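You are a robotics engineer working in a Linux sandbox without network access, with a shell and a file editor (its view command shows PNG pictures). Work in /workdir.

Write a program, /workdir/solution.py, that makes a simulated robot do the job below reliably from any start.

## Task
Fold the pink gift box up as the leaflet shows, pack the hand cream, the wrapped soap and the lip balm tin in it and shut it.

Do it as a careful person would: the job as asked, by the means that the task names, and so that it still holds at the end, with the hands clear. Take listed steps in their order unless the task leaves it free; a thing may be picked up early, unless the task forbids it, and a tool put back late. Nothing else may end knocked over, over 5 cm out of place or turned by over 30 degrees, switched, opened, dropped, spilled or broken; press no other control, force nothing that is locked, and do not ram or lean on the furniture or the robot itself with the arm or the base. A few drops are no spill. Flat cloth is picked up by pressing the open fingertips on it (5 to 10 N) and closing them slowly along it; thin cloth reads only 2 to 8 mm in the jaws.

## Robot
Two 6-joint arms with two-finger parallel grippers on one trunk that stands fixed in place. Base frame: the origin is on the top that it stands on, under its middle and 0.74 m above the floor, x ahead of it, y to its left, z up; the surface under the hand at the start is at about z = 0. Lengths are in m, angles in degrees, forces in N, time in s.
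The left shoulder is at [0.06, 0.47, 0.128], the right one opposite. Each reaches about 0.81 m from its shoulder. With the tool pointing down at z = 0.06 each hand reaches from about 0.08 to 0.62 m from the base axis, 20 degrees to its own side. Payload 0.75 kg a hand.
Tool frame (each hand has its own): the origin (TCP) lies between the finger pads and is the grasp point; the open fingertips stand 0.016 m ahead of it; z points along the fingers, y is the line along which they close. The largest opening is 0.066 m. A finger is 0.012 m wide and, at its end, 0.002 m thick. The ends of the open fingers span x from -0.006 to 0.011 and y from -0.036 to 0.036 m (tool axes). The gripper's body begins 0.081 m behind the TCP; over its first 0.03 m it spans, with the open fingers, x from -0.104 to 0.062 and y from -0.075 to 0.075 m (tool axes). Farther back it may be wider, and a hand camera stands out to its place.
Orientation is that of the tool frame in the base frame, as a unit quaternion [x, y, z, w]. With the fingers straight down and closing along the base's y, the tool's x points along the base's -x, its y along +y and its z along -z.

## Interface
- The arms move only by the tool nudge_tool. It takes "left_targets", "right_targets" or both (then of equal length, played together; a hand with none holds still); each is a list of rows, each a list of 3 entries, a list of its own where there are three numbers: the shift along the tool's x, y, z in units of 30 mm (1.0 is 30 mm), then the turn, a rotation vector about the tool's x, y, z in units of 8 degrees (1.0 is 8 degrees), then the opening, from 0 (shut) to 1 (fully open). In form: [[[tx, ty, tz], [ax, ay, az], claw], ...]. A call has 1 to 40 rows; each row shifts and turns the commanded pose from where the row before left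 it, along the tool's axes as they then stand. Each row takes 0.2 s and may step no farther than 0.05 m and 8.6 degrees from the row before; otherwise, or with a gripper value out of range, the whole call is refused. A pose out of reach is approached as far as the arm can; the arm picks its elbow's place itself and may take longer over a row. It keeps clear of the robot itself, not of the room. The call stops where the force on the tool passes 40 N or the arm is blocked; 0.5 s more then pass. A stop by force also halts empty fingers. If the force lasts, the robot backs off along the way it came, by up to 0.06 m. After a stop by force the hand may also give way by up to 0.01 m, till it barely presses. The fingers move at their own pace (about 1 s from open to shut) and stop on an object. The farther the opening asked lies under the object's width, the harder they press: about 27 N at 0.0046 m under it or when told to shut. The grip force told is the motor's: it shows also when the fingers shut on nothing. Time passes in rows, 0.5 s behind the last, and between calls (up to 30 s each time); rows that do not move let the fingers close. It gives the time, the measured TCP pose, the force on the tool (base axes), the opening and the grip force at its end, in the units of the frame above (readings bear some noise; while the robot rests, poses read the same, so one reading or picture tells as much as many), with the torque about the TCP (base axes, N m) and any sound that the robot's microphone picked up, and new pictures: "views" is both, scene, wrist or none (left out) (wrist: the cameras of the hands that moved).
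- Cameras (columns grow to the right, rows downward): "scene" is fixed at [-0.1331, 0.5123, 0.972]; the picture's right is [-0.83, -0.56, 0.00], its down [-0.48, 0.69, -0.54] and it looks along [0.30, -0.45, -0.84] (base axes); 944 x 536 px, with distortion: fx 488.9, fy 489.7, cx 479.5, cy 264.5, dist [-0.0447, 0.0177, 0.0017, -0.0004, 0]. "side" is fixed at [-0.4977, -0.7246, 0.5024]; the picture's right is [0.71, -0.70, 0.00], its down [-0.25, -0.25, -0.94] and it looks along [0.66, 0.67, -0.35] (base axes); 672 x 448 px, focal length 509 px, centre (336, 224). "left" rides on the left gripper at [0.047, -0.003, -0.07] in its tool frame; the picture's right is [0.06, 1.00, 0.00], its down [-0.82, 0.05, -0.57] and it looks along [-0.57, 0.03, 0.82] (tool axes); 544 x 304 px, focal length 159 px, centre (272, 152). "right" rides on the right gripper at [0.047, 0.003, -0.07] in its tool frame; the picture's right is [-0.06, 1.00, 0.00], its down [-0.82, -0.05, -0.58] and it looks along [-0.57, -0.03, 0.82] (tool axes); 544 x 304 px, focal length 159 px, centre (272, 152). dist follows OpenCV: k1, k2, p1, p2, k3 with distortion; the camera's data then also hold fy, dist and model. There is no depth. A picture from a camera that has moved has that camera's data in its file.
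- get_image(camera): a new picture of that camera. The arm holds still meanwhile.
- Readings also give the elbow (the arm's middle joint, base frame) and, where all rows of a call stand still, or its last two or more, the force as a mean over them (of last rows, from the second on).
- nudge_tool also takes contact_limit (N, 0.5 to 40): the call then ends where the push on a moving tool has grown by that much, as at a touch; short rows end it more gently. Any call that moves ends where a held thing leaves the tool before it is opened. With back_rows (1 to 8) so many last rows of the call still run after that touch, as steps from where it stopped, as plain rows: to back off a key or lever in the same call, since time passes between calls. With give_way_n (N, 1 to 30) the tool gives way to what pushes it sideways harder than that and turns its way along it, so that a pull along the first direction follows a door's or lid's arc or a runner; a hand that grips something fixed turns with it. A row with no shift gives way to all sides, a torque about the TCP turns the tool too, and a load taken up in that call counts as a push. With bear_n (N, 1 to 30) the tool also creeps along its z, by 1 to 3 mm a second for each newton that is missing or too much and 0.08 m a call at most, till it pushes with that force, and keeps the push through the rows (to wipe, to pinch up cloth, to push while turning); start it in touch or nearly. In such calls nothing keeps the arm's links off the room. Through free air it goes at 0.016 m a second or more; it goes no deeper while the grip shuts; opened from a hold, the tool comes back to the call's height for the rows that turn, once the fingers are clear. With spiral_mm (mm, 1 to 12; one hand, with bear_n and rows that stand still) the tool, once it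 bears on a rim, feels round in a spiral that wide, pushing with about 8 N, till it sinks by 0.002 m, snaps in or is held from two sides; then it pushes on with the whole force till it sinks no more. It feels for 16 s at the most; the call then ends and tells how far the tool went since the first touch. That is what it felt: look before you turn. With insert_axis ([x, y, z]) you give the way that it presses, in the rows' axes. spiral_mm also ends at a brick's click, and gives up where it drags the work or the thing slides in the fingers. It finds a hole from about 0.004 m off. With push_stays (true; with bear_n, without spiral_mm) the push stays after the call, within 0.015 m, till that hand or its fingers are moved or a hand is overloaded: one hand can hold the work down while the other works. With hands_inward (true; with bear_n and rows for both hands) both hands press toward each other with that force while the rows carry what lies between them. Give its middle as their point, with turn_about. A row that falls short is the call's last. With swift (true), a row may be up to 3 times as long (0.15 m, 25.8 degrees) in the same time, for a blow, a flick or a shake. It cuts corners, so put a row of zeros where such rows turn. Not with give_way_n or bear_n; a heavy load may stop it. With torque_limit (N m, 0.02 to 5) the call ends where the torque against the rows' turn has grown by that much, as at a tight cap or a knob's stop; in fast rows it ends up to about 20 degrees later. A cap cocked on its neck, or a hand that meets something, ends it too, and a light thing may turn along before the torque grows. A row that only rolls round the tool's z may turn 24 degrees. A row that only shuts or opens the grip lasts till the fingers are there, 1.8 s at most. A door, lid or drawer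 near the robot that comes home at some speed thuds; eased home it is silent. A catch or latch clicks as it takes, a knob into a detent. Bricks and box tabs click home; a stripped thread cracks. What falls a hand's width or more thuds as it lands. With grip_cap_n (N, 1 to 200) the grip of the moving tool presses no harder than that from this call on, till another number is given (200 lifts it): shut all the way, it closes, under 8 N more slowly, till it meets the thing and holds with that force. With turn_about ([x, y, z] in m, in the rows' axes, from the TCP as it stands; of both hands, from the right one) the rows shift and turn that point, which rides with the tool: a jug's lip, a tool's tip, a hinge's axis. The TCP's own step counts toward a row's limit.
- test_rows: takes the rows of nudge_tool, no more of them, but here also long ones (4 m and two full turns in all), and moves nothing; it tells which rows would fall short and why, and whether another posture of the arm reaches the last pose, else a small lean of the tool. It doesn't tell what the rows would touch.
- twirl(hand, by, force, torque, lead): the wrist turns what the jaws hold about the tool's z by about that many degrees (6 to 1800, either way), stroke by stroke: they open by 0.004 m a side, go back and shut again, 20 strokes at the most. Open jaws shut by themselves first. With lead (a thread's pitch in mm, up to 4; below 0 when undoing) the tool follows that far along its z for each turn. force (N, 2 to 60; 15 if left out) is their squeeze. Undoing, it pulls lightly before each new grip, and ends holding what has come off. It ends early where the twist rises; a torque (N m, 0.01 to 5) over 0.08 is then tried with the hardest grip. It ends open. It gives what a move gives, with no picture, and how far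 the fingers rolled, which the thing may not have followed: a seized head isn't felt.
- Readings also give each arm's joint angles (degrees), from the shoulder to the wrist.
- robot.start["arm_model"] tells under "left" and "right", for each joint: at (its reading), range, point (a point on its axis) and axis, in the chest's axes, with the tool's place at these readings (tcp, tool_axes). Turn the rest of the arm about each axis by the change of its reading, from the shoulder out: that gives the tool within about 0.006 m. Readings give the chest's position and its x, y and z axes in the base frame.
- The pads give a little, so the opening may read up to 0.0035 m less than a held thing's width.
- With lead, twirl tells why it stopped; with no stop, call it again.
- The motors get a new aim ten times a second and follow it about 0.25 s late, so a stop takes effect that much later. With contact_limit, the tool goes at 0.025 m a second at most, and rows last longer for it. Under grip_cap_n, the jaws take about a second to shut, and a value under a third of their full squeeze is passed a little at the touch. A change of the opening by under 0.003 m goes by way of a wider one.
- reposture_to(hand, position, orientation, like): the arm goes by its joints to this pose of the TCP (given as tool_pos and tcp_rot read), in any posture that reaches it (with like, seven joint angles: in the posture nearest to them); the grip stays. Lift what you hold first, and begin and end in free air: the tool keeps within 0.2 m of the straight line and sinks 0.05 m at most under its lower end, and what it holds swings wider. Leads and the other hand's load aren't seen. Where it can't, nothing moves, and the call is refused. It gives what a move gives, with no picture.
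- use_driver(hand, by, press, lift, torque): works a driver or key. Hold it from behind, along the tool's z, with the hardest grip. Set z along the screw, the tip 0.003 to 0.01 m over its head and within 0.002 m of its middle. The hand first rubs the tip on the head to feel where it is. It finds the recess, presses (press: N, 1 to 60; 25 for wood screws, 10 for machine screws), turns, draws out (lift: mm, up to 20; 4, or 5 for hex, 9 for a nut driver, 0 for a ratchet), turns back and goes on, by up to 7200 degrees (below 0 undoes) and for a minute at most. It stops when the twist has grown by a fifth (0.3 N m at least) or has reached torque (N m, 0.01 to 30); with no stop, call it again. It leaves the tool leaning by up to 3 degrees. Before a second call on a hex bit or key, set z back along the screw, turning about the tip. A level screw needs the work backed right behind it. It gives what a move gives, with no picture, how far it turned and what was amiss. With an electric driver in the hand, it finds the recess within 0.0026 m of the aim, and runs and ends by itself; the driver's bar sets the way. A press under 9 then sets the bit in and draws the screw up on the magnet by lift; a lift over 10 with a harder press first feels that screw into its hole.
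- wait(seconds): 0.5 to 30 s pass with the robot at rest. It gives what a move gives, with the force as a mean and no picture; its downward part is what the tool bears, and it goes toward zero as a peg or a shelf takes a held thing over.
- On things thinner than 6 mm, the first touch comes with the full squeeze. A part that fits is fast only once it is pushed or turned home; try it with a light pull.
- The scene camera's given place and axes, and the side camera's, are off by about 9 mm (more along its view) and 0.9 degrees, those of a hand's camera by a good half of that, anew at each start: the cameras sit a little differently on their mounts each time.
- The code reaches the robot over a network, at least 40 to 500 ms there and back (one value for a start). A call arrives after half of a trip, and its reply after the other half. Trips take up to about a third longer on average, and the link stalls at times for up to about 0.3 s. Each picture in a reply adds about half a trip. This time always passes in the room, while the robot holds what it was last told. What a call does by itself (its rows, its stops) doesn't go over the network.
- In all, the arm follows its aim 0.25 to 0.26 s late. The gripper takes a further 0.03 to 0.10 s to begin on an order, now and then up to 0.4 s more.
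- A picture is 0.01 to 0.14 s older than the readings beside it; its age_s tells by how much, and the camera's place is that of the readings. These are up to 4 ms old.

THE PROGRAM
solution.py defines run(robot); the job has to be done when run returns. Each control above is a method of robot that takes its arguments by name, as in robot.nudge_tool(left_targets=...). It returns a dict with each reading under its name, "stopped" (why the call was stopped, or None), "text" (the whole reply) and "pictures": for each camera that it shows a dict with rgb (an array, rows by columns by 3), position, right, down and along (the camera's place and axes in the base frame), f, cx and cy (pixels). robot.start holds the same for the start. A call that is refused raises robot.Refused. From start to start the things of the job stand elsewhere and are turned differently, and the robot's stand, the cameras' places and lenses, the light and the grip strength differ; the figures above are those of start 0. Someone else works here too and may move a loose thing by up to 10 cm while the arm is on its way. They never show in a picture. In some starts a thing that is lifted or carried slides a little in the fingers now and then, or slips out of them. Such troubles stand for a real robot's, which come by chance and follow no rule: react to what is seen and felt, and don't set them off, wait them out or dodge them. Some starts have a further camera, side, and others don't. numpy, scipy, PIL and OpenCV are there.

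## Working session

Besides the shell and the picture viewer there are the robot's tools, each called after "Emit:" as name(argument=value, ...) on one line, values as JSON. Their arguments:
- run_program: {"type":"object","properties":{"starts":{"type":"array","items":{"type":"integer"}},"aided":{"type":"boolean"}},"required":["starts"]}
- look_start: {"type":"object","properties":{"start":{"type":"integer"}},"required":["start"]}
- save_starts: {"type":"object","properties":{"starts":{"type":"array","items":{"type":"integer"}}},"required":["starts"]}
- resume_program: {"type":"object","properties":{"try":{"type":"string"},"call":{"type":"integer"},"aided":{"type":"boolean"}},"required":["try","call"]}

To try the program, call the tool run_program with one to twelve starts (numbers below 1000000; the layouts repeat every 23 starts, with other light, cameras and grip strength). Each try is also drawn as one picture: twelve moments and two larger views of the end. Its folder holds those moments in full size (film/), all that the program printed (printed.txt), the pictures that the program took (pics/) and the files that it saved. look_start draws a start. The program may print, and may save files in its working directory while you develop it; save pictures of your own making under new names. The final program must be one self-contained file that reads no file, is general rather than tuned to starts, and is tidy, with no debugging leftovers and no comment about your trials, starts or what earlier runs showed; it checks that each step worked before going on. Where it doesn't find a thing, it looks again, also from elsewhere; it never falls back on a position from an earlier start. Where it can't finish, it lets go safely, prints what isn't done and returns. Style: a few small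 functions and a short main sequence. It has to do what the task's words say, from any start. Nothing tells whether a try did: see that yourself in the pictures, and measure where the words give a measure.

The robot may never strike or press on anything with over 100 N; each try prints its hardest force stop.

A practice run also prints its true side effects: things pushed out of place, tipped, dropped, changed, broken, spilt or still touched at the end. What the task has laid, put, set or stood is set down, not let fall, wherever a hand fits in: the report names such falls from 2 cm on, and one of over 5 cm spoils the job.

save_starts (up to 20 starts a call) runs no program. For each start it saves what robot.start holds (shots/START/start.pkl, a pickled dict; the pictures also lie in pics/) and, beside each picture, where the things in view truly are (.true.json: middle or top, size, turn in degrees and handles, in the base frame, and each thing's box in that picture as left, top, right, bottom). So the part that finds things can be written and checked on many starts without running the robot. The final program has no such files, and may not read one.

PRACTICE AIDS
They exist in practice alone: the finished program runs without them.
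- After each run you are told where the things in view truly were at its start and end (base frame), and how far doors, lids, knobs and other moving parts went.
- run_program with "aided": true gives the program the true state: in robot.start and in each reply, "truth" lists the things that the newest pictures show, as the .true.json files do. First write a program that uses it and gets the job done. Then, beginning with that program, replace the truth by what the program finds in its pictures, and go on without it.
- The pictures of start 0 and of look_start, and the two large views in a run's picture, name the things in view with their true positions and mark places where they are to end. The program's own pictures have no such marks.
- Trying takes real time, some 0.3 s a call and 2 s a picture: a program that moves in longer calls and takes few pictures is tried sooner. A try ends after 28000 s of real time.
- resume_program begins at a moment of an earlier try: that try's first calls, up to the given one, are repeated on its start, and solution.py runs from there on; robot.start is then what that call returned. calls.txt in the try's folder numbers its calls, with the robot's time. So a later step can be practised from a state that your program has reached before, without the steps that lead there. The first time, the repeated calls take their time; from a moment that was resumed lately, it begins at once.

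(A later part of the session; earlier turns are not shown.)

```bash
cd /workdir && cat src/c_job.py
```

```text
# ---------------------------------------------------------------- working at the box

def chained(start, way):
    """The way with each pose in whichever of its two half turns follows on from the pose before."""
    poses = [start]
    for pose in way:
        poses.append(pose if np.sum(pose.axes[:, :2] * poses[-1].axes[:, :2]) > 0 else pose.half_turned())
    return poses[1:]


def route(arm, goal, height, eye=None):
    """A way up, across and down to the goal, which ends with the camera toward eye or the arm's own end."""
    if goal.axes[:, 0] @ (vec(-0.3, np.sign(SHOULDER[arm.side][1]), 0) if eye is None else eye) < 0:
        goal = goal.half_turned()
    first = arm.aim.shifted(arm.aim.axes[:, 2] / arm.aim.axes[2, 2] * max(0, height - arm.aim.tips[2]))
    last = goal.shifted(Z * max(0, height - goal.tips[2]))
    way = [arm.aim.shifted(0 * Z), first]
    for part in (1 / 3, 2 / 3):
        way.append(first.toward(last, part))
        way[-1].axes = arm.tool((1 - part) * arm.joints(first) + part * arm.joints(last))[:3, :3]
    return way + [last, goal]


class Bench:
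    """The arms, the cameras and the box. The front arm faces the front wall, the back arm the lid."""

    def __init__(self, robot):
        self.robot, self.arms, self.box = robot, Arms(robot), Box(200, 0)
        self.front, self.back, self.inward = self.arms.left, self.arms.right, 1
        self.cameras = {arm: HandCamera(arm, robot.start["pictures"][arm.side]) for arm in (self.front, self.back)}
        self.scene_pose = self.surveyed = None

    def orient(self):
        """Deal out the arms' roles. Inward is the sign of the box's x on the side of the trunk."""
        self.inward = 1 if cos(self.box.state[2]) < 0 else -1
        self.front, self.back = (self.arms.left, self.arms.right)[::self.inward]
        self.front.room_behind = 65

    def end(self, arm):
        """The sign of the box's y at this arm's end."""
        return 1 if arm is self.back else -1

    def pose(self, at, down, across, gap=0, force=0 * X, finger=0):
        """A pose given in the box's axes, with the jaws' middle or one finger (1 or -1) at that point."""
        z, axes = unit(down), self.box.pose[:3, :3]
        y = unit(across - z * (z @ across))
        return Pose(moved(self.box.pose, vec(*at) + finger * y * gap / 2),
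                    axes @ np.column_stack([np.cross(y, z), y, z]), gap, axes @ force)

    def go(self, arm, *way, pace=10):
        self.arms.move({arm: chained(arm.aim, way)}, pace)

    def together(self, *pairs, pace=10):
        """Move both hands through pairs of poses, the front hand's first."""
        self.arms.move({arm: chained(arm.aim, way) for arm, way in zip((self.front, self.back), zip(*pairs))}, pace)

    def braced(self, arm, *way, pace=10):
        """Move one hand while the other, which holds the box down, leans against its push."""
        held = (self.front if arm is self.back else self.back).aim
        self.together(*[(Pose(held.tips, held.axes, held.gap, held.force * Z - pose.force * vec(0.5, 0.5, 0)),
                         pose)[::self.end(arm)] for pose in way], pace=pace)

    def travel(self, arm, goal, height=90, eye=None):
        self.arms.move({arm: route(arm, goal, height, eye)}, 30)

    def hover(self, places, lean=0, tilt=0, turn=0):
        """Hold each hand of places open at its point, whose y is counted toward the front arm."""
        ways = {}
        for arm, (x, y, z) in places.items():
            own = np.sign(SHOULDER[arm.side][1])
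            axes = rot(X, -own * lean) @ rot(Y, tilt) @ rot(Z, own * turn) @ np.column_stack([own * Y, own * X, -Z])
            ways[arm] = route(arm, Pose((x, y * self.inward, z), axes, WIDEST), min(z, 100), axes[:, 0])
        self.arms.move(ways, 30)

    def hold(self, arm, x, y, force, lean=35):
        """Pin the card to the table at this point."""
        down, z = (0, -self.end(arm) * sin(lean), -cos(lean)), 3 + 5 * sin(lean)
        self.travel(arm, self.pose((x, y, z + 20), down, X), 110)
        self.go(arm, self.pose((x, y, z + 1), down, X), self.pose((x, y, z), down, X, 0, -force * Z), pace=6)

    def picture(self, camera):
        return View(self.robot.get_image(camera=camera)["pictures"][camera])

    def view(self, arm=None):
        """A new, calibrated view from this arm's camera or, with none, from the scene camera."""
        if arm:
            return self.cameras[arm].place(self.picture(arm.side))
        view = self.picture("scene")
        view.place(self.scene_pose, self.box.pose[:3, 3], 2.5, 0.3)
        return view

    def look(self, *arms, at=()):
        """Find the box anew, above all the creases of the panels named, and tell how far it has moved."""
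        box, before = self.box, self.box.state.copy()
        views = [self.view(arm) for arm in (None, *arms)]
        found = box.search(views[0], range(-40, 41, 4), 130)[0]
        box.state = max(box.state, found, key=lambda state: box.score(views, state))
        slack = np.r_[20, 20, 8, [(box[panel] != 0) * (8 if "ear" in panel else 2) for panel in PANELS]]
        for panel in at:
            box.scan(views, panel)
            slack[box.slot(panel)] = 6
        if box.fit(views, slack, (14, 9, 6, 4, 3, 3)) < 30:
            raise Failed("the box can't be made out")
        return np.linalg.norm((box.state - before)[:3] * vec(1, 1, 2))

    def survey(self, *panels):
        """Look at the box with both hands above it, unless that has just been done."""
        if panels or self.surveyed != (self.front.aim, self.back.aim):
            self.hover({self.front: (180, 85, 170), self.back: (180, -295, 170)})
            self.look(self.front, self.back, at=panels)
            self.surveyed = self.front.aim, self.back.aim

    def pin(self, arm, *where):
        """Hold the box down, and make sure with the other hand's camera that it lies where it lay."""
        self.hold(arm, *where)
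        if self.look(self.front if arm is self.back else self.back) > 15:
            raise Failed("the box has moved")

    def bring(self, x, y, spots=(-110, 170), leeway=1.0):
        """Slide the box to this place, square between the arms, with a hand on each of two spots of its middle line."""
        def presses(z, force=0):
            return [self.pose((0, spot, z), (0, -np.clip(spot / 400, -0.25, 0.25), -1), X, 0, -force * Z) for spot in spots]

        for attempt in range(5):
            self.survey()
            way = vec(x, y * self.inward, 90 + 90 * self.inward) - self.box.state[:3]
            way[2] = (way[2] + 180) % 360 - 180
            if np.all(abs(way) < vec(6, 9, 3) * (leeway + attempt / 4)):
                return
            for arm, pose in zip((self.front, self.back), presses(25)):
                self.travel(arm, pose)
            pairs = [presses(5), presses(4, 8), presses(4, 8)]
            for _ in range(4):
                self.box.state[:3] += way / 4
                pairs.append(presses(4, 8))
                for last, new in zip(*pairs[-2:]):
                    last.force = new.force = 4.5 * unit(new.tips - last.tips) - 8 * Z
            self.together(*pairs, presses(5), presses(30), pace=6)
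        raise Failed("the box doesn't slide into place")

    def back_off(self):
        """Let go of whatever the hands are on and draw them back."""
        for arm in (self.front, self.back):
            aim = arm.aim
            loose = Pose(aim.tips, aim.axes, min(arm.width + 10, WIDEST))
            try:
                self.go(arm, aim.shifted(0 * Z), loose, loose, loose.shifted(-70 * (aim.tips[2] < 150) * aim.axes[:, 2]))
                self.arms.anchor(arm)
            except (Failed, self.robot.Refused) as trouble:
                print(f"The {arm.side} hand is not free: {trouble}")


# ---------------------------------------------------------------- the steps

def find_blank(bench):
    """Find the flat box in a picture of the scene camera, and give that view."""
    box, view, fits = bench.box, bench.picture("scene"), []
    rough = box.search(view, range(0, 360, 10), 300)
    for box.state in (rough[0], next(state for state in rough if cos(state[2] - rough[0][2]) < 0)):
        box.state, tried = box.search(view, range(-9, 10, 3), 40)[0], copy.copy(view)
        fits.append((box.fit([tried], np.r_[30, 30, 10, np.zeros(len(PANELS))]), box.state, tried))
    agree, box.state, view = max(fits, key=lambda fit: fit[0])
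    if agree < 150:
        bench.hover(bench.front, 330, 450, 230)
        bench.hover(bench.back, 330, -450, 230)
        raise Failed("the flat box is not in view")
    return view


def take_bearings(bench):
    """Find the flat box, and calibrate the arms and the cameras on it."""
    box, scene = bench.box, find_blank(bench)
    scene_from_box = np.linalg.inv(box.pose) @ scene.pose
    bench.orient()
    shots = {bench.back: [], bench.front: []}
    for arm in shots:
        arm.recalibrate(np.zeros(6))
    for x, y, z, *stance in ((180, -90, 180, 0, 0, 0), (250, -130, 130, 20, 0, 25), (240, -10, 150, 0, 10, -20),
                             (130, 0, 130, -5, -10, 60), (130, -70, 110, 10, 0, -10), (200, -130, 140, 5, -15, 80)):
        bench.hover({bench.front: (x, y + 160, z), bench.back: (x, y - 160, z)}, *stance)
        for arm in shots:
            shots[arm].append(bench.picture(arm.side))
    scene = find_blank(bench)
    if np.linalg.norm((np.linalg.inv(box.pose) @ scene.pose @ np.linalg.inv(scene_from_box))[:2, 3]) > 6:
        raise Failed("the box has moved")
    scene_from_box = np.linalg.inv(box.pose) @ scene.pose
    shots = {bench.cameras[arm]: views for arm, views in shots.items()}
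    for camera, views in shots.items():
        camera.find_mount(views)
    calibrate(box, shots, (55, 40, 30, 20, 14, 9, 6, 4, 3))
    calibrate(box, shots, (12, 8, 5, 4, 3, 3))
    bench.scene_pose = box.pose @ scene_from_box


class Edge:
    """The free edge of a panel that lies on the table, which a hand swings up about its crease."""

    def __init__(self, bench, arm, panel, y, width):
        _, crease, self.out, _ = PANELS[panel]
        self.bench, self.arm, self.pivot, self.width = bench, arm, crease + vec(0, y, 1.5), width

    def at(self, angle):
        """The edge's lower corner, and the directions outward along the panel and across it."""
        along, across = self.out * cos(angle) + Z * sin(angle), Z * cos(angle) - self.out * sin(angle)
        return self.pivot + self.width * along - 1.5 * across, along, across

    def pry(self, push):
        """Press the shut fingers against the cut edge and lift it, so that it stays clear of the table."""
        bench, arm, out, sideways, z = self.bench, self.arm, self.out, abs(self.out[0]) * Y, 1

        def pose(angle, lift=0, push=0, off=1, above=0):
            corner, along, across = self.at(angle)
            return bench.pose(corner + off * out + (z + above) * Z, 0.07 * out - Z - 0.21 * sideways,
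                              out + 0.09 * sideways, 0, lift * across - push * along)

        bench.travel(arm, pose(0, off=10, above=20), 80)
        bench.go(arm, pose(0, off=9, above=6), pose(0, -5, off=9), pace=5)
        z += arm.settle()
        bench.braced(arm, pose(0, -9, 4, 9), pose(0, -9, 4), pose(0, -9, push), pace=3)
        bench.braced(arm, *[pose(angle, 200 / self.width * min(1, angle / 15), push) for angle in np.linspace(0, 45, 5)], pace=4)
        bench.braced(arm, pose(45), pose(35, off=17), pose(10, off=14))

    def hooked(self, angle, lift=0, off=0, above=0):
        """The pose that has the inside of one open finger behind the edge."""
        lean, gap = np.interp(angle, (60, 120), (20, 48)), np.interp(angle, (45, 110), (WIDEST, 30))
        corner, along, across = self.at(angle)
        down, deep = -self.out * sin(lean) - Z * cos(lean), max(11, self.width / 6)
        point = corner + deep * (down if angle + lean < 90 else -along) + off * self.out + above * Z
        return self.bench.pose(point, down, Z * sin(lean) - self.out * cos(lean), gap, lift * across, 1)

    def reach_behind(self, angle):
        self.bench.travel(self.arm, self.hooked(angle, off=14, above=20), self.arm.aim.tips[2])
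        self.bench.go(self.arm, self.hooked(angle, off=12), pace=6)

    def swing(self, start, to):
        angles = [start, *(angle for angle in (30, 45, 65, 80, 90, 110, 130) if start < angle < to), to]
        self.bench.go(self.arm, *[self.hooked(angle, 160 / self.width) for angle in angles], pace=6)

    def overfold(self, start, to):
        """Card springs back, so fold it far beyond square and keep it there for a while."""
        self.swing(start, to)
        self.bench.go(self.arm, self.hooked(to, 320 / self.width))
        self.bench.robot.wait(seconds=12)
        self.bench.go(self.arm, *map(self.hooked, (120, 90, 65)), self.hooked(65, above=50))


def stand_up(bench, panel, y, width, push, to):
    """Crease a panel with the back hand so that it stands upright."""
    edge, angle = Edge(bench, bench.back, panel, y, width), bench.box[panel]
    if angle < 10:
        edge.pry(push)
    edge.reach_behind(max(17, angle - 15))
    edge.overfold(max(17, angle - 15), to + 8 * (angle > 65))
    bench.box[panel] = 90
    bench.survey(panel)
    if bench.box[panel] < 83:
        raise Failed(f"the {panel} doesn't stand up")


def named(sign, panel):
    return ("left " if sign < 0 else "right ") + panel


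def raise_side(bench, near):
    """Fold up the side near the trunk (1) or far from it (-1)."""
    sign = near * bench.inward
    bench.bring(*((200, -55) if near > 0 else (165, -75)))
    bench.pin(bench.front, -sign * (25 + 20 * near), 32 + 10 * near, 24)
    for ear in ("front ear", "back ear"):
        bench.box[named(sign, ear)] = -15
    stand_up(bench, named(sign, "side"), 64, 51, 12, 152)


def turn_ear(bench, arm, sign):
    """Pinch an ear from above, twist it far inward and bring it back to square."""
    end = bench.end(arm)

    def pose(angle, gap=0, above=0, off=0):
        along = rot(Z, end * sign * angle) @ (end * Y)
        across = np.cross(Z, along)
        return bench.pose(vec(87 * sign, 83.2 * end - 1.6, 38 + above) + 32 * along - off * end * sign * across, -Z, across, gap)

    way = [pose(0, 56, 30, 8), pose(0, 56, 0, 8), pose(0), pose(0), pose(0), *map(pose, np.linspace(19, 153, 8))]
    way = min((chained(first, way) for first in (way[0], way[0].half_turned())),
              key=lambda way: abs(np.unwrap([arm.joints(pose)[5] for pose in way], period=360)).max())
    bench.travel(arm, way[0], 90, way[0].axes[:, 0])
    bench.go(arm, *way[1:])
    bench.robot.wait(seconds=8)
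    bench.go(arm, *map(pose, (132, 111, 90)), pose(90, 24), pose(90, 24), pose(90, 24, 30))


def turn_ears(bench, which):
    arm, holder, y = (bench.back, bench.front, -110) if which == "back" else (bench.front, bench.back, 115)
    ears = {sign: named(sign, which + " ear") for sign in (bench.inward, -bench.inward)}
    bench.bring(200, -55, leeway=2.5)
    bench.pin(holder, 0, y, 12)
    for sign, ear in ears.items():
        if bench.box[ear] < 60:
            turn_ear(bench, arm, sign)
            bench.box[ear] = 90
    bench.survey(*ears.values())
    if min(bench.box[ear] for ear in ears.values()) < 60:
        raise Failed("an ear sticks out")


def roll_front(bench):
    """Raise the front wall, roll the inner wall over the ears and press its tabs home."""
    arm, box = bench.front, bench.box

    def rolled(angle):
        lean = np.interp(angle, (90, 160), (30, 0))
        along, across = vec(0, sin(angle), cos(angle)), vec(0, cos(angle), -sin(angle))
        return bench.pose(vec(0, -83, 52) + 40 * along, (0, sin(lean), -cos(lean)), vec(0, cos(lean), sin(lean)),
                          min(WIDEST, (40 * sin(angle) + 10) / cos(lean)), 3 * across, -1)

    def astride(z, gap, force=0):
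        return bench.pose((0, -84.8, z), -Z, Y, gap, -force * Z)

    bench.bring(200, -55, leeway=2.5)
    bench.pin(bench.back, 0, 50, 18)
    edge = Edge(bench, arm, "front wall", 0, 108)
    edge.pry(9)
    edge.reach_behind(11)
    edge.swing(11, 90)
    bench.go(arm, *map(rolled, (20, 45, 70, 90, 110, 130, 150, 165)), pace=5)
    bench.go(arm, *[astride(17, 0)] * 6, *[astride(17, 0, 18)] * 7)
    heard = bench.arms.heard
    for _ in range(6):
        if "click" not in heard:
            heard += bench.robot.wait(seconds=1.5)["text"]
    bench.go(arm, astride(18, 0), astride(19, 30), astride(19, 30), astride(80, 30))
    box["front wall"], box["wall top"], box["inner wall"] = 90, 80, 100
    bench.survey("front wall", "wall top", "inner wall")
    if "click" not in heard:
        raise Failed("the tabs don't click home")


def raise_wing(bench, near):
    sign = near * bench.inward
    bench.bring(176, 66, (-20, 230))
    bench.pin(bench.front, -sign * (26 + 12 * near), 188, 24, 28)
    stand_up(bench, named(sign, "wing"), 240, 43, 14, 152)


def set_lid_ajar(bench):
    """Lift the lid by a wing, so that it stays clear of the table."""
    arm, sign = bench.back, -bench.inward

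    def pose(angle, gap=0, above=0):
        return bench.pose(vec(71 * sign, 85, above) + rot(X, angle) @ vec(0, 160, 29), (0.2 * sign, 0, -1), X, gap)

    bench.bring(176, 66, (-20, 230), leeway=2.5)
    bench.pin(bench.front, 0, 10, 14, 25)
    bench.travel(arm, pose(0, 40, 40))
    bench.go(arm, pose(0, 40), *map(pose, (0, 0, 0, 15, 30, 42)))
    bench.robot.wait(seconds=6)
    bench.go(arm, pose(15), pose(15, 30), pose(15, 30), pose(15, 30, 50))
    bench.box["back wall"] = 13
    bench.survey("back wall")
    if bench.box["back wall"] < 7:
        raise Failed("the lid still lies on the table")


def raise_flap(bench):
    arm = bench.back

    def under(y, z):
        return bench.pose((0, y, z), (0, -sin(38), -cos(38)), Y, WIDEST, finger=-1)

    bench.survey()
    bench.travel(arm, under(375, 50), 130, -X)
    bench.go(arm, under(350, 5), under(332, 4))
    bench.hold(bench.front, 0, 168, 24, 28)
    Edge(bench, arm, "flap", 0, 43).overfold(17, 142)
    bench.box["flap"] = 85
    bench.survey("back wall", "flap")
    if bench.box["flap"] < 70:
        raise Failed("the flap doesn't stand up")


def raise_lid(bench):
    """Fold the back wall up with the lid, then slide the box to where both hands can shut it."""
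    arm = bench.back

    def pose(angle, off=0):
        along, across, down = vec(0, cos(angle), sin(angle)), vec(0, -sin(angle), cos(angle)), unit((0, -1, -1))
        return bench.pose(vec(0, 85 + off, 1.5) + 214 * along - 1.5 * across + 25 * (down if angle < 35 else -along),
                          down, X, 0, across)

    bench.survey()
    bench.pin(bench.front, 0, -10, 16, 25)
    bench.travel(arm, pose(8, 40))
    bench.go(arm, *map(pose, (8, 25, 40, 55, 70, 80, 90)))
    bench.robot.wait(seconds=10)
    bench.go(arm, *map(pose, (75, 60, 45, 35)))
    bench.hover({arm: (180, -305, 110)}, 11)
    held = bench.front.aim
    ahead = bench.box.pose[:3, 1]
    bench.go(bench.front, Pose(held.tips, held.axes, 0, -8 * Z), Pose(held.tips + 90 * ahead, held.axes, 0, 4 * ahead - 8 * Z))
    bench.box.state[:2] += 80 * ahead[:2]
    bench.box["back wall"] = 48
    bench.hover({bench.front: (180, 85, 170)})
    bench.look(bench.front, arm, at=["back wall"])
    if bench.box["back wall"] < 35:
        raise Failed("the lid doesn't stay up")


STEPS = (("find the box", take_bearings),
         ("fold up the far side", raise_side, -1),
         ("fold up the near side", raise_side, 1),
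         ("turn in the back ears", turn_ears, "back"),
         ("turn in the front ears", turn_ears, "front"),
         ("roll the front wall over", roll_front),
         ("fold the near wing", raise_wing, 1),
         ("fold the far wing", raise_wing, -1),
         ("lift the lid off the table", set_lid_ajar),
         ("fold the flap", raise_flap),
         ("fold up the back wall", raise_lid))


def attempt(bench, name, step, *arguments):
    for _ in range(4):
        try:
            step(bench, *arguments)
            return True
        except (Failed, bench.robot.Refused) as trouble:
            print(f"Trying to {name}: {trouble}")
            bench.back_off()
    return False


def run(robot):
    bench = Bench(robot)
    for arm in (bench.front, bench.back):
        bench.arms.anchor(arm)
    for i, step in enumerate(STEPS):
        if not attempt(bench, *step):
            print("Not done:", "; ".join(name for name, *_ in STEPS[i:]))
            return
    print("The box is folded, packed and shut.")
```

```bash
cd /workdir && cat dev/j0.py; cat dev/lib1.py
```

```text
class Job:
    def __init__(s,robot):
        s.robot=Spy(robot); s.arms=Arms(s.robot)
        if robot.start['time']:
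            for k,v in pickle.load(open(statefile(robot.start['time']),'rb'))[0][4][2].items(): TRUTH.setdefault(k,v)
        s.update()
        s.pole=1 if s.R[0,0]<0 else -1
        s.F,s.B=(s.arms.left,s.arms.right)[::s.pole]
        s.F.room_behind=65; s.F.offsets=vec(0.6,-0.2,0.3,-0.6,1.0,0.9); s.B.offsets=vec(-1.5,-0.4,0.1,2.9,1.2,-2.5)
        for a in (s.F,s.B): a.restart(a.aim.gap)
        s.done=None
        if robot.start['time']==0:
            for a in (s.F,s.B): s.arms.anchor(a)
        else:
            st=pickle.load(open(statefile(robot.start['time']),'rb'))
            for a,d in zip((s.F,s.B),st): a.sent,a.wanted,a.lead=d[:3]; a.aim=Pose(*d[3]); s.done,s.robot.n,T=d[4]
            for k,v in T.items(): TRUTH.setdefault(k,v)
            s.update()
    def mark(s,tag):
        os.makedirs('state',exist_ok=True); log('MARK',tag,'call',s.robot.n,'t',s.arms.reply['time'],angles(s.robot.last))
        pickle.dump([(a.sent,a.wanted,a.lead,(a.aim.tips,a.aim.axes,a.aim.gap,a.aim.force),(tag,s.robot.n,TRUTH)) for a in (s.F,s.B)],open('state/%.1f.pkl'%s.arms.reply['time'],'wb'))
        pickle.dump(({k:v for k,v in s.arms.reply.items() if k!='pictures'},TRUTH),open('state/%s.rep'%tag,'wb'))
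    def update(s):
        b=TRUTH['inside']; s.c=vec(*b['top'][:2],0)*1000; s.R=rot(Z,b['yaw'])
    def pic(s,*cams):
        for c in cams or ('scene',): s.robot.get_image(camera=c)
        s.update()
    def pose(s,at,down,across,gap=0,force=(0,0,0),finger=0):
        z=unit(down); y=unit(vec(*across)-z*(z@across)); 
        return Pose(s.c+s.R@(vec(*at)+finger*y*gap/2),s.R@np.column_stack([np.cross(y,z),y,z]),gap,s.R@vec(*force))
    def follow(s,start,way):
        out=[]
        for p in way:
            start=p if p.axes[:,1]@start.axes[:,1]+p.axes[:,0]@start.axes[:,0]>0 else p.half_turned(); out.append(start)
        return out
    def go(s,arm,*way,pace=10): s.arms.move({arm:s.follow(arm.aim,way)},pace)
    def both(s,fw,bw,pace=10): s.arms.move({s.F:s.follow(s.F.aim,fw),s.B:s.follow(s.B.aim,bw)},pace)
    def travel(s,arm,goal,height=90,eye=None):
        if goal.axes[:,0]@s.R@(s.end(arm)*Y+0.3*s.pole*X if eye is None else eye)<0: goal=goal.half_turned()
        a=arm.aim.shifted(Z*max(0,height-arm.aim.tips[2])); b=goal.shifted(Z*max(0,height-goal.tips[2]))
        qa,qb=arm.joints(a),arm.joints(b); way=[arm.aim.shifted(0*Z),a]
        for t in (1/3,2/3):
            p=a.toward(b,t); p.axes=chain(arm.side,qa+t*(qb-qa)+arm.offsets)[1]; way.append(p)
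        s.arms.move({arm:way+[b,goal]},30)
    def show(s,tag,arm):
        w=s.R.T@(arm.aim.tips-s.c); log(tag,'FB'[arm is s.B],'want',w,'err',s.R.T@(arm.actual().tips-s.c)-w,'w %.1f'%arm.width,'F',s.R.T@arm.force,angles(s.robot.last))
    def end(s,arm): return 1 if arm is s.B else -1
    def hold(s,arm,x,y,lean=35,force=18,z=3):
        d=(0,-s.end(arm)*sin(lean),-cos(lean)); z+=5*sin(lean)
        s.travel(arm,s.pose((x,y,z+20),d,X),110)
        s.go(arm,s.pose((x,y,z+1),d,X),s.pose((x,y,z),d,X,0,(0,0,-force)),pace=6); s.show('hold',arm); s.update()
    def braced(s,arm,*way,pace=10,part=0.5):
        o=s.B if arm is s.F else s.F; h=o.aim
        s.arms.move({arm:s.follow(arm.aim,way),o:[Pose(h.tips,h.axes,h.gap,h.force*Z-part*p.force*vec(1,1,0)) for p in way]},pace)
    def drag(s,c,yaw,ys=(-110,170)):
        P=lambda z,f:[s.pose((0,y,z),(0,-np.clip(y/400,-.25,.25),-1),X,0,(0,0,-f)) for y in ys]
        for a,p in zip((s.F,s.B),P(25,0)): s.travel(a,p,90)
        s.both(*zip(P(5,0),P(4,8)),pace=6)
        for k in range(3):
            s.update()
            if k: s.both(*zip([a.aim.shifted(8*Z) for a in (s.F,s.B)],P(12,0),P(5,0),P(4,8)),pace=6)
            s.update(); c0,y0=s.c,np.degrees(np.arctan2(s.R[1,0],s.R[0,0])); dy=(yaw-y0+180)%360-180; W=[]
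            log('drag miss',(c0-c)[:2],dy)
            if np.linalg.norm(c-c0)<5 and abs(dy)<2.5: break
            for t in np.linspace(0,1,5):
                s.c,s.R=c0+t*(c-c0),rot(Z,y0+t*dy); W.append(P(4,8))
            for u,v in zip(W,W[1:]):
                for p,q in zip(u,v): p.force=q.force=4.5*unit(q.tips-p.tips)-8*Z
            s.both(*zip(*W),pace=6)
        s.both(*zip(P(5,0),P(40,0)),pace=8); s.update(); s.show('drag',s.F)
    def edge(s,o,out):
        def at(r,a,push=0,z=0,fold=0,gap=66,lean=30,finger=1):
            d=out*cos(a)+Z*sin(a); up=Z*cos(a)-out*sin(a)
            return s.pose(vec(*o,z)+s.fix+r*d,-out*sin(lean)-Z*cos(lean),Z*sin(lean)-out*cos(lean),gap,fold*up-push*d,finger)
        return at
    fix=np.zeros(3)
    def miss(s,arm): return s.R.T@(arm.actual().tips-arm.aim.tips)
    def sweep(s,o,out,w,deep=11):
        def at(a,fold=0,off=0,z=0):
            lean=np.interp(a,(60,120),(20,48)); gap=np.interp(a,(45,110),(66,30))
            d=out*cos(a)+Z*sin(a); up=Z*cos(a)-out*sin(a); down=-out*sin(lean)-Z*cos(lean)
            p=vec(*o,1.5+z)+w*d-1.5*up+deep*(down if a+lean<90 else -d)+off*out
            return s.pose(p,down,Z*sin(lean)-out*cos(lean),gap,fold*up,1)
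        return at
    def wedge(s,arm,name,o,out,w,to=45,P=12,eye=None):
        k=abs(out[0]); z=1; f=200/w
        def at(a,fold=0,push=0,off=-1,above=0):
            d=out*cos(a)+Z*sin(a); up=Z*cos(a)-out*sin(a)
            return s.pose(vec(*o,1.5+z+above)+w*d-1.5*up+(off+2)*out,0.07*out-Z-0.21*k*Y,out+0.09*k*Y,0,fold*up-push*d)
        s.travel(arm,at(0,off=8,above=20),80,eye)
        for _ in range(4):
            s.update(); z=1
            s.go(arm,at(0,off=7,above=6),at(0,-5,off=7),pace=5); s.show(' dn',arm); z+=arm.settle()
            s.braced(arm,at(0,-9,4,7),at(0,-9,4),at(0,-9,P),pace=3); s.show(' in',arm)
            s.braced(arm,at(0,0,P),*[at(a,f*min(1,a/15),P) for a in np.linspace(0,to,5)[1:]],pace=4); s.show(' lift',arm)
            s.braced(arm,at(to),at(to-10,off=15),at(10,off=12)); s.show(' free',arm)
            if TRUTH[name]['now']>8: return
        raise Failed('no lift')
    def overfold(s,arm,o,out,w,to,start=True):
        at=s.sweep(o,out,w); f=160/w
        if start: s.update(); s.go(arm,at(17,off=14,z=20),at(17,off=12),pace=6)
        s.go(arm,*[at(a,f) for a in (17,30,45,65,90,110,130)],at(to,2*f),pace=6); s.robot.wait(seconds=12); s.show(' over',arm)
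        s.go(arm,*[at(a) for a in (120,90,65)],at(65,z=50)); s.show(' free',arm); s.update()
    def home(s,arm,eye=None,y=None): e=s.end(arm); s.travel(arm,s.pose((0,y or 20+e*180,110),(0,-e*0.2,-1),X),80,eye)
    def side(s,sx):
        s.home(s.B); s.pic(s.B.side)
        s.hold(s.F,-sx*(45 if sx==s.pole else 35),45,force=24); o=(sx*81.5,64)
        s.wedge(s.B,'left side' if sx<0 else 'right side',o,sx*X,51); s.overfold(s.B,o,sx*X,51,150)
    def twist(s,arm,o,out,sense,r,z,to,back,start=0,above=30,shut=0):
        def at(a,gap,z=z,off=0):
            d=rot(Z,sense*a)@out; return s.pose(vec(*o,z)+r*d-off*sense*np.cross(Z,d),-Z,np.cross(Z,d),gap)
        way=[at(start,56,z+above,8),at(start,56,z,8),at(start,shut),at(start,shut),at(start,shut),*[at(a,shut) for a in np.linspace(start,to,9)[1:]]]
        ways=[s.follow(p,way) for p in (way[0],way[0].half_turned())]
        way=min(ways,key=lambda w:abs(np.unwrap([arm.joints(p)[5] for p in w],period=360)).max())
        s.travel(arm,way[0],z+above,s.R.T@way[0].axes[:,0]); s.go(arm,*way[1:5]); s.show(' grip',arm)
        s.go(arm,*way[5:],way[-1],way[-1]); s.robot.wait(seconds=8); s.show(' twist',arm)
        s.go(arm,*[at(a,shut) for a in np.linspace(to,back,4)[1:]],at(back,24),at(back,24),at(back,24,z+above)); s.show(' free',arm); s.update()
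    def ear(s,arm,sx):
        e=s.end(arm); s.update(); s.twist(arm,(sx*87,e*83.2-1.6),e*Y,e*sx,32,38,153,90)
    def front(s):
        F=s.F; o=(0,-88.2); s.wedge(F,'front wall',o,-Y,108,45,P=9); at=s.sweep(o,-Y,108,18)
        s.go(F,at(11,off=14,z=20),at(11,off=12),*[at(a,1.5) for a in (11,25,45,65,80,90)],pace=8); s.show(' up',F)
    def roll(s):
        F=s.F; s.update(); top=s.edge((0,-83),-Y); way=[]
        for p in (20,45,70,90,110,130,150,165):
            lean=np.interp(p,(90,160),(30,0)); gap=min(66,(40*sin(p)+10)/cos(lean))
            way.append(top(40,90+p,z=52,fold=3,gap=gap,lean=lean,finger=-1))
        s.go(F,*way,pace=5); s.show(' rolled',F)
        s.go(F,*[s.pose((0,-84.8,17),-Z,Y,0)]*4); s.show(' pinch',F)
        s.go(F,*[s.pose((0,-84.8,17),-Z,Y,0,-18*Z)]*7); s.show(' push',F)
        h=s.arms.heard
        for _ in range(6):
            if 'click' not in h: h+=s.robot.wait(seconds=1.5)['text']; s.show(' wait',F)
        s.go(F,s.pose((0,-84.8,18),-Z,Y,0),*[s.pose((0,-84.8,19),-Z,Y,30)]*2,s.pose((0,-84.8,80),-Z,Y,30)); s.show(' off',F)
    def wing(s,sx):
        s.home(s.B,y=350); s.pic(s.B.side); s.hold(s.F,-sx*38,190,lean=28,force=24); o=(sx*77,230)
        s.wedge(s.B,'left lid wing' if sx<0 else 'right lid wing',o,sx*X,43,P=14); s.overfold(s.B,o,sx*X,43,160)
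    def ajar(s):
        B=s.B; s.home(B,y=350); s.hold(s.F,0,10,lean=25,force=14); sx=-s.pole; s.pic(s.F.side)
        at=lambda a,gap,z=0:s.pose(vec(sx*71,85,z)+rot(X,a)@vec(0,160,29),(sx*0.2,0,-1),X,gap)
        s.travel(B,at(0,40,40)); s.go(B,at(0,40),*[at(0,0)]*3,at(15,0),at(30,0),at(42,0)); s.robot.wait(seconds=6); s.show(' ajar',B)
        s.go(B,at(15,0),at(15,30),at(15,30),at(15,30,50)); s.show(' free',B); s.update()
    def flap(s):
        o=(0,299); at=s.sweep(o,Y,43); B=s.B; u=lambda y,z:s.pose((0,y,z),(0,-sin(38),-cos(38)),Y,66,finger=-1)
        s.travel(B,u(375,50),130,X*s.pole); s.go(B,u(350,5),u(332,4)); s.pic(B.side); s.show(' under',B)
        s.hold(s.F,0,168,lean=28,force=24); s.pic(B.side); s.show(' down',B)
        s.overfold(B,o,Y,43,144,False)
        s.home(B,y=350); s.home(s.F,y=-10); s.pic(B.side,s.F.side); s.show(' up',B)
    def lid(s):
        s.hold(s.F,0,-10,lean=25,force=16); B=s.B; o=(0,85)
        def at(a,off=0):
            d=Y*cos(a)+Z*sin(a); up=Z*cos(a)-Y*sin(a); down=unit((0,-1,-1))
            return s.pose(vec(0,85+off,1.5)+214*d-1.5*up+25*(down if a<35 else -d),down,X,0,up)
        s.travel(B,at(8,40)); s.go(B,*[at(a) for a in (8,25,40,55,70,80,90)]); s.robot.wait(seconds=10); s.show(' lid',B)
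        s.go(B,*[at(a) for a in (75,60,45,35)]); s.show(' free',B); s.pic()
    def shut(s):
        B=s.B; s.home(B,y=370); h=s.F.aim; s.go(s.F,Pose(h.tips,h.axes,0,-8*Z),Pose(h.tips+s.R@vec(0,90,0),h.axes,0,-8*Z+s.R@vec(0,4,0))); s.pic(s.F.side); P=lambda z,f:s.pose((0,-84,z),(0,sin(42),-cos(42)),Y,0,-f*Z); s.travel(s.F,P(75,0),90,X*s.pole); s.go(s.F,P(56,0),P(55,10),pace=6)
        def at(a,r=135,f=1):
            b=min(a,90); d=Y*cos(a)+Z*sin(a); up=Z*cos(a)-Y*sin(a); lean=np.interp(a,(90,170),(55,20))
            return s.pose(vec(0,85+50.9*cos(b),1.5+50.9*sin(b))+r*d-3*up,(0,-sin(lean),-cos(lean)),X,0,f*up)
        s.go(B,*[at(a) for a in (35,55,70,85,100,115)]); s.show(' shut',B)
        for a in (130,145,158): s.go(B,at(a,r=120),pace=6); s.show(' shut%d'%a,B)
        F=s.F; s.pic('scene')
        def fl(a,phi,f=0,off=0):
            d=Y*cos(a)+Z*sin(a); u=Y*cos(a+phi)+Z*sin(a+phi)
            return s.pose(vec(0,85-6-off,52.4)+163*d+24*u,(0,sin(42),-cos(42)),Y,0,f*Y)
        s.go(B,at(158,r=90)); s.update()
        s.go(F,P(58,0),fl(158,87,off=12)); s.go(F,fl(158,115,3),pace=4); s.pic('scene'); s.show(' tuck',F)
        s.both([fl(169,112,3)],[at(169,r=90,f=2)],pace=4); s.pic('scene'); s.show(' tuck',F)
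        s.go(F,fl(169,90,off=20)); s.show(' off',F)
        s.go(B,at(180,r=90,f=12),pace=4); s.robot.wait(seconds=8); s.pic('scene',B.side); s.show(' press',B)
        s.go(B,*[at(a,r=90,f=0) for a in (180,170,160,140)]); s.pic('scene'); s.show(' free',B); s.pic(B.side); s.show(' free',B)
import numpy as np, pickle, time, os
from scipy.spatial.transform import Rotation as Rot
A=np.array
np.set_printoptions(precision=1,suppress=True,linewidth=200)
def log(*a):
    with open('log.txt','a') as f: print(*a,file=f)
def unit(v): v=A(v,float); return v/np.linalg.norm(v)
def rv(axis,deg): return Rot.from_rotvec(unit(axis)*np.radians(deg)).as_matrix()
def axes(z,y):
    z=unit(z); y=A(y,float); y=unit(y-z*(y@z)); return np.column_stack([np.cross(y,z),y,z])
TIP=A([0.0025,0,0.016])
LOG=[]
UP=A([-0.15,-2.0,-0.5,-0.3,-0.35,-0.2]); DN=A([0.15,0.0,0.35,0.3,0.15,0.2])
class Arm:
    def __init__(s,robot,name):
        s.robot=robot; s.n=name; s.r=robot.start; s.sync(); s.g=min(1,s.r[name+'_grip_width']/0.066); s.pt=TIP; s.low=False
    def read(s):
        return A(s.r[s.n+'_tool_pos']),Rot.from_quat(s.r[s.n+'_tcp_rot']).as_matrix()
    def sync(s): s.p,s.R=s.read(); s.sent=s.read(); s.lead=np.zeros(6)
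    def reset(s,p,R):
        s.r=s.robot.reposture_to(hand=s.n,position=list(map(float,p)),orientation=list(map(float,Rot.from_matrix(R).as_quat())))
        s.p,s.R=A(p),R; s.sent=s.p,R; s.lead=np.zeros(6)
    def tip(s): p,R=s.read(); return p+R@s.pt
    def ctip(s): return s.p+s.R@s.pt
    def rows(s,way,step=0.03,turn=7):
        out=[]
        for w in way:
            t,R,g=(list(w)+[None,None])[:3]
            R=s.R if R is None else R; g=s.g if g is None else g
            t0,R0,g0=s.ctip(),s.R,s.g
            d=Rot.from_matrix(R0.T@R).as_rotvec()
            n=int(max(1,np.ceil(np.linalg.norm(t-t0)/step),np.ceil(np.degrees(np.linalg.norm(d))/turn)))
            for i in range(1,n+1):
                Ri=R0@Rot.from_rotvec(d*i/n).as_matrix(); pi=t0+(t-t0)*i/n-Ri@s.pt
                q=ik(s.n,pi,Ri); UP[1]=-upband(q); s.lead=np.clip(s.lead+(q-ik(s.n,s.p,s.R))*(DN-UP)/0.25,UP,DN)
                if s.low is not False: s.lead[1]=DN[1]*s.low+UP[1]*(1-s.low)
                pc,Rc=fk(s.n,q+s.lead)[:2]; p1,R1=s.sent
                dr=Rot.from_matrix(R1.T@Rc).as_rotvec(); m=int(max(1,np.ceil(np.linalg.norm(pc-p1)/0.048),np.ceil(np.degrees(np.linalg.norm(dr))/8.4)))
                for k in range(m):
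                    Rk=R1@Rot.from_rotvec(dr*k/m).as_matrix()
                    out.append([list(map(float,Rk.T@(pc-p1)/m/0.03)),list(map(float,np.degrees(dr/m)/8)),float(g0+(g-g0)*i/n)])
                s.p,s.R=pi,Ri; s.sent=pc,Rc
            s.g=g
        return out
    def go(s,way,step=0.03,turn=7,**kw):
        rows=s.rows(way,step,turn)
        views=kw.pop('views',None)
        for i in range(0,len(rows),40):
            k=dict(kw)
            if views and i+40>=len(rows): k['views']=views
            s.r=s.robot.nudge_tool(**{s.n+'_targets':rows[i:i+40]},**k)
            LOG.append((s.n,s.p,s.R,s.sent,s.r))
            for l in s.r['text'].split('\n'):
                if 'reach' in l: log('!!',l)
            if s.r['stopped']:
                log('  STOP',s.r['stopped']); s.sync(); break
        return s.r
    def show(s,tag,F):
        t=F.inv(s.tip()); c=F.inv(s.ctip()); f=F.R.T@A(s.r[s.n+'_wrist_force'])
        log(tag,s.n[0],s.r['time'],'want',c,'err',t-c,'F',f,angles(s.r))
class Frame:
    def __init__(s,c,yaw): s.c=A([c[0],c[1],0]); s.R=rv([0,0,1],yaw); s.yaw=yaw
    def __call__(s,x,y,z): return s.c+s.R@A([x,y,z])/1000
    def inv(s,p): return s.R.T@(p-s.c)*1000
    def ax(s,z,y): return s.R@axes(z,y)
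def things(r): return {t['name'].replace('pink gift box','').strip() or 'box':t for t in r.get('truth',[])}
def angles(r):
    T=things(r)
    o=' '.join(''.join(w[0] for w in k.split()).upper()+'=%.0f'%t['now'] for k,t in sorted(T.items()) if 'now' in t and abs(t['now'])>0.9)
    if 'box' in T: o+=' box %s'%([round(v*1000) for v in T['box']['centre']]+[T['box']['yaw'],T['box']['tilt']])
    return o
def true_frame(r):
    b=things(r)['inside']; return Frame(b['top'],b['yaw'])
DOWN=axes([0,0,-1],[0,1,0])
AX=A([[0,0,1],[0,1,0],[0,1,0],[1,0,0],[0,1,0],[1,0,0]],float)
LK=A([[0,0,0],[0.05955,0,0.3],[0.2,0,0],[0.1,0,0],[0.1047,0,0],[0.095,0,0]])
END=A([[0,0,1],[0,1,0],[-1,0,0]],float)
def toq(n,j):
    q=A(j)[[0,1,3,4,5,6]]-[0,0,90,0,0,0]
    return q*([-1,1,1,-1,1,-1] if n=='left' else 1)
def fk(n,q):
    p=A([0.06,0.47 if n=='left' else -0.47,0.128]); R=np.eye(3); P=[];W=[]
    for i in range(6):
        P.append(p);W.append(R@AX[i]); R=R@rv(AX[i],q[i]); p=p+R@LK[i]
    return p,R@END,A(P),A(W)
def ik(n,p,R):
    w=p-R[:,2]*0.1997-[0.06,0.47 if n=='left' else -0.47,0.128]
    q1=np.arctan2(w[1],w[0]); r=np.hypot(w[0],w[1]); d=np.hypot(r,w[2]); l1=np.hypot(0.05955,0.3); l2=0.3; b=np.arctan2(0.3,0.05955)
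    e1=np.arctan2(w[2],r)+np.arccos(np.clip((l1*l1+d*d-l2*l2)/(2*l1*d),-1,1)); e2=np.arctan2(w[2]-l1*np.sin(e1),r-l1*np.cos(e1))
    q2=b-e1; q3=-e2-q2
    M=(rv([0,0,1],np.degrees(q1))@rv([0,1,0],np.degrees(q2+q3))).T@R@END.T
    return np.degrees([q1,q2,q3,np.arctan2(M[1,0],-M[2,0]),np.arccos(M[0,0]),np.arctan2(M[0,1],M[0,2])])

def upband(q):
    p,R,P,W=fk('left',np.r_[0,q[1:]]); return 2.6*((P[2,0]-0.06)*0.8+(P[4,0]-0.06)*1.5+(p[0]-0.06)*0.5)
```

```bash
cd /workdir && cat dev/h2.py; cat mk.sh sm.sh st.sh lg.sh; cat dev/ed.py; cat dev/L.py
```

```text
# ---- dev harness
import pickle,os,time as _time,traceback
np.set_printoptions(precision=1,suppress=True,linewidth=200)
def log(*a):
    with open('log.txt','a') as f: _print(*a,file=f)
_print=print
def print(*a): log('!!',*a); _print(*a)
TRUTH={}
def things(r):
    T={t['name'].replace('pink gift box','').replace('lid wing','wing').replace('lid flap','flap').strip() or 'box':t for t in r.get('truth',[])}; TRUTH.update(T); return T
ab=lambda k:''.join(w[0] for w in k.split()).upper()
def angles(r):
    T=things(r)
    o=' '.join(ab(k)+'=%.0f'%t['now'] for k,t in sorted(T.items()) if 'now' in t and abs(t['now']-SHOWN.get(k,0))>1.4)
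    SHOWN.update({k:t['now'] for k,t in T.items() if 'now' in t and abs(t['now']-SHOWN.get(k,0))>1.4})
    for k in ('box','hand cream','wrapped soap','lip balm tin','gift goods board','gift box leaflet'):
        if k in T:
            v=np.array([round(v*1000) for v in T[k]['centre']]+[round(T[k]['yaw']),round(T[k]['tilt'])])
            if abs((v-SHOWN.get(k,v if k!='box' else 0)+180)%360-180).max()>1.5: o+=' %s%s'%(k.split()[-1],v.tolist()); SHOWN[k]=v
            SHOWN.setdefault(k,v)
    return o
SHOWN={}
class Spy:
    def __init__(s,robot): s.r=robot; s.start=robot.start; s.Refused=robot.Refused; s.n=0; s.last=robot.start; s.b=None; angles(s.last)
    def __reduce__(s): return (int,(s.n,))
    def __getattr__(s,k):
        def f(**kw):
            r=getattr(s.r,k)(**kw); s.n+=1; s.last={**s.last,**r}; o=''
            where='>'.join('%s:%d'%(f.name,f.lineno) for f in traceback.extract_stack()[:-1] if f.filename==__file__ and f.name not in ('run','attempt','play','move','go','together','view','picture','spy_look'))
            if k=='nudge_tool':
                for a in (s.b.front,s.b.back):
                    if a.side+'_targets' in kw:
                        a.read(r); I=np.linalg.inv(s.b.box.pose); w=moved(I,a.aim.tips)
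                        o+=' %s%s e%s w%.1f f%s'%('FB'[a is s.b.back],w.round().astype(int),moved(I,a.actual().tips)-w,a.width,(I[:3,:3]@a.force).round().astype(int))
            log('  .',s.n,where,kw.get('camera',''),o,angles(r))
            if k=='get_image': os.makedirs('tr',exist_ok=True); pickle.dump({x:y for x,y in r.items() if x!='pictures'},open('tr/%d.pkl'%s.n,'wb'))
            for l in r['text'].split('\n'):
                if l and not l.startswith(('time','left_','right_','chest','stops so','hardest')) and k!='get_image' and 'picture' not in l and 'joints allow' not in l: log('   >',s.n,l[:200])
            return r
        return f
_look=Bench.look
def spy_look(s,*a,**k):
    try: return _look(s,*a,**k)
    finally:
        if 'box' in TRUTH:
            t=TRUTH['box']; e=s.box.state[:3]-[t['centre'][0]*1000,t['centre'][1]*1000,t['yaw']]; e[2]=(e[2]+180)%360-180
            log('  look',s.robot.n,len(a),'err',e,' '.join('%s %.0f/%.0f'%(ab(p),s.box[p],TRUTH[p]['now']) for p in PANELS if p in TRUTH and (p in k.get('at',()) or abs(s.box[p]-TRUTH[p]['now'])>(12 if 'ear' in p or p in('wall top','inner wall') else 3))))
Bench.look=spy_look
def _flat(o):
    if isinstance(o,Pose): return ('Pose',o.tips,o.axes,o.gap,o.force)
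    return o
def save(b,i):
    os.makedirs('state',exist_ok=True); t=b.robot.last['time']; log('MARK',STEPS[i][0],'call',b.robot.n,'t',t,'real %.0f'%(_time.time()-T0))
    pickle.dump(dict(i=i,n=b.robot.n,T=TRUTH,box=b.box.state,scene=b.scene_pose,arms=[{k:_flat(v) for k,v in vars(a).items()} for a in (b.front,b.back)],cams=[((b.cameras[a].given,b.cameras[a].mount),np.packbits(b.cameras[a].free>0,axis=1)) for a in (b.front,b.back)],
        gifts={k:g.state for k,g in getattr(b,'gifts',{}).items()},reply={k:v for k,v in b.robot.last.items() if k!='pictures'}),open('state/%.1f_%.4f.pk2'%(t,b.robot.last['left_tool_pos'][0]),'wb'))
def load(b,r):
    d='/workdir/dev/state/'; f=min((f for f in os.listdir(d) if f.endswith('pk2')),key=lambda f:abs(float(f.split('_')[0])-r['time'])+1000*abs(float(f[:-4].split('_')[1])-r['left_tool_pos'][0]))
    st=pickle.load(open(d+f,'rb')); b.box.state,b.scene_pose,b.robot.n=st['box'],st['scene'],st['n']; b.orient()
    for k,v in st['T'].items(): TRUTH.setdefault(k,v)
    for k,v in st['gifts'].items(): b.gifts[k].state=v
    for a,v,(m,fr) in zip((b.front,b.back),st['arms'],st['cams']):
        vars(a).update(v); a.aim=Pose(*v['aim'][1:]); c=b.cameras[a]; (c.given,c.mount),c.free=m,np.float32(np.unpackbits(fr,axis=1))
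    return st['i']+1
def run(robot):
    global T0; T0=_time.time()
    spy=Spy(robot); b=spy.b=Bench(spy); first=0
    if robot.start['time']: first=load(b,robot.start)
    else:
        for a in (b.front,b.back): b.arms.anchor(a)
    for i in range(first,min(len(STEPS),LAST)):
        if not attempt(b,*STEPS[i]): log('GAVE UP',STEPS[i][0]); break
        if i==0: log('offsets',b.front.offsets,b.back.offsets,'box',b.box.state[:3])
        save(b,i)
    EXTRA(b)
LAST=99
def EXTRA(b): pass
#!/bin/sh
cd /workdir; mkdir -p dev/state; cp -n runs/*/state/*.pk2 dev/state/ 2>/dev/null
if [ "$1" = final ]; then cat src/a_arm.py src/b_see.py src/c_job.py > solution.py; else cat src/a_arm.py src/b_see.py src/c_job.py dev/h2.py dev/x.py > solution.py; fi; python -m py_compile solution.py
#!/bin/sh
# summary of the last N runs
cd /workdir; for d in $(ls -d runs/* | tail -${1:-1}); do echo "== $d"; grep -v '^  \.' $d/log.txt | grep -v "${2:-zzzz}" | tr -s ' ' | cut -c1-200; done
#!/bin/sh
# st.sh RUN "mark after which" N [filter]
awk -v m="$2" 'f{print} /^MARK/&&index($0,m){f=1;print}' /workdir/runs/$1/log.txt | grep -v "look:\|hover:\|joints allow" | grep -v "${4:-zzzz}" | sed 's/[a-z_]*:[0-9]*>//;s/>braced[^ ]*//;s/(the readings.*//' | tr -s ' ' | head -$3 | cut -c1-${W:-190}
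#!/bin/sh
cd /workdir; d=$(ls -d runs/*|tail -1); echo $d; sed 's/want \[[^]]*\] //; s/  */ /g' $d/log.txt | grep -v "${1:-^hold\|grip\|drag\|fix}" | cut -c1-250
class Ed:
    def __init__(s,f): s.f=f; s.t=open(f).read()
    def __enter__(s): return s
    def __exit__(s,*a):
        if not a[0]: open(s.f,'w').write(s.t)
    def sub(s,a,b):
        assert a in s.t,a
        s.t=s.t.replace(a,b)
    def span(s,a,b,new):
        i=s.t.index(a); j=s.t.index(b,i+1) if b else len(s.t); s.t=s.t[:i]+new+s.t[j:]
import pickle,json,glob,sys,time,os
exec(open('/workdir/src/a_arm.py').read()); exec(compile(open('/workdir/src/b_see.py').read(),'/workdir/src/b_see.py','exec'))
np.set_printoptions(precision=1,suppress=True,linewidth=200)
def truth(f):
    t=json.load(open(f)); return {x['name'].replace('pink gift box','').strip() or 'box':x for x in t['things']}
def overlay(rgb,view,shapes,sc=1):
    a=cv2.resize(rgb[...,::-1],None,fx=sc,fy=sc,interpolation=cv2.INTER_CUBIC).copy()
    for s in shapes:
        for f in s.faces(s.state,view.pose[:3,3]): cv2.polylines(a,[np.int32(8*((view.project(f)[0]+.5)*sc-.5))],True,(255,255,0),1,cv2.LINE_AA,3)
    return a
def grid(ims,cols,f='/workdir/t.png'):
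    h=max(a.shape[0] for a in ims); w=max(a.shape[1] for a in ims)
    ims=[cv2.copyMakeBorder(a,0,h-a.shape[0],0,w-a.shape[1],0) for a in ims]
    while len(ims)%cols: ims.append(ims[0]*0)
    cv2.imwrite(f,np.vstack([np.hstack(ims[i:i+cols]) for i in range(0,len(ims),cols)]))
def loadpic(f):
    p=json.load(open(f[:-4]+'.json')); p['rgb']=cv2.imread(f)[...,::-1]; return p
```

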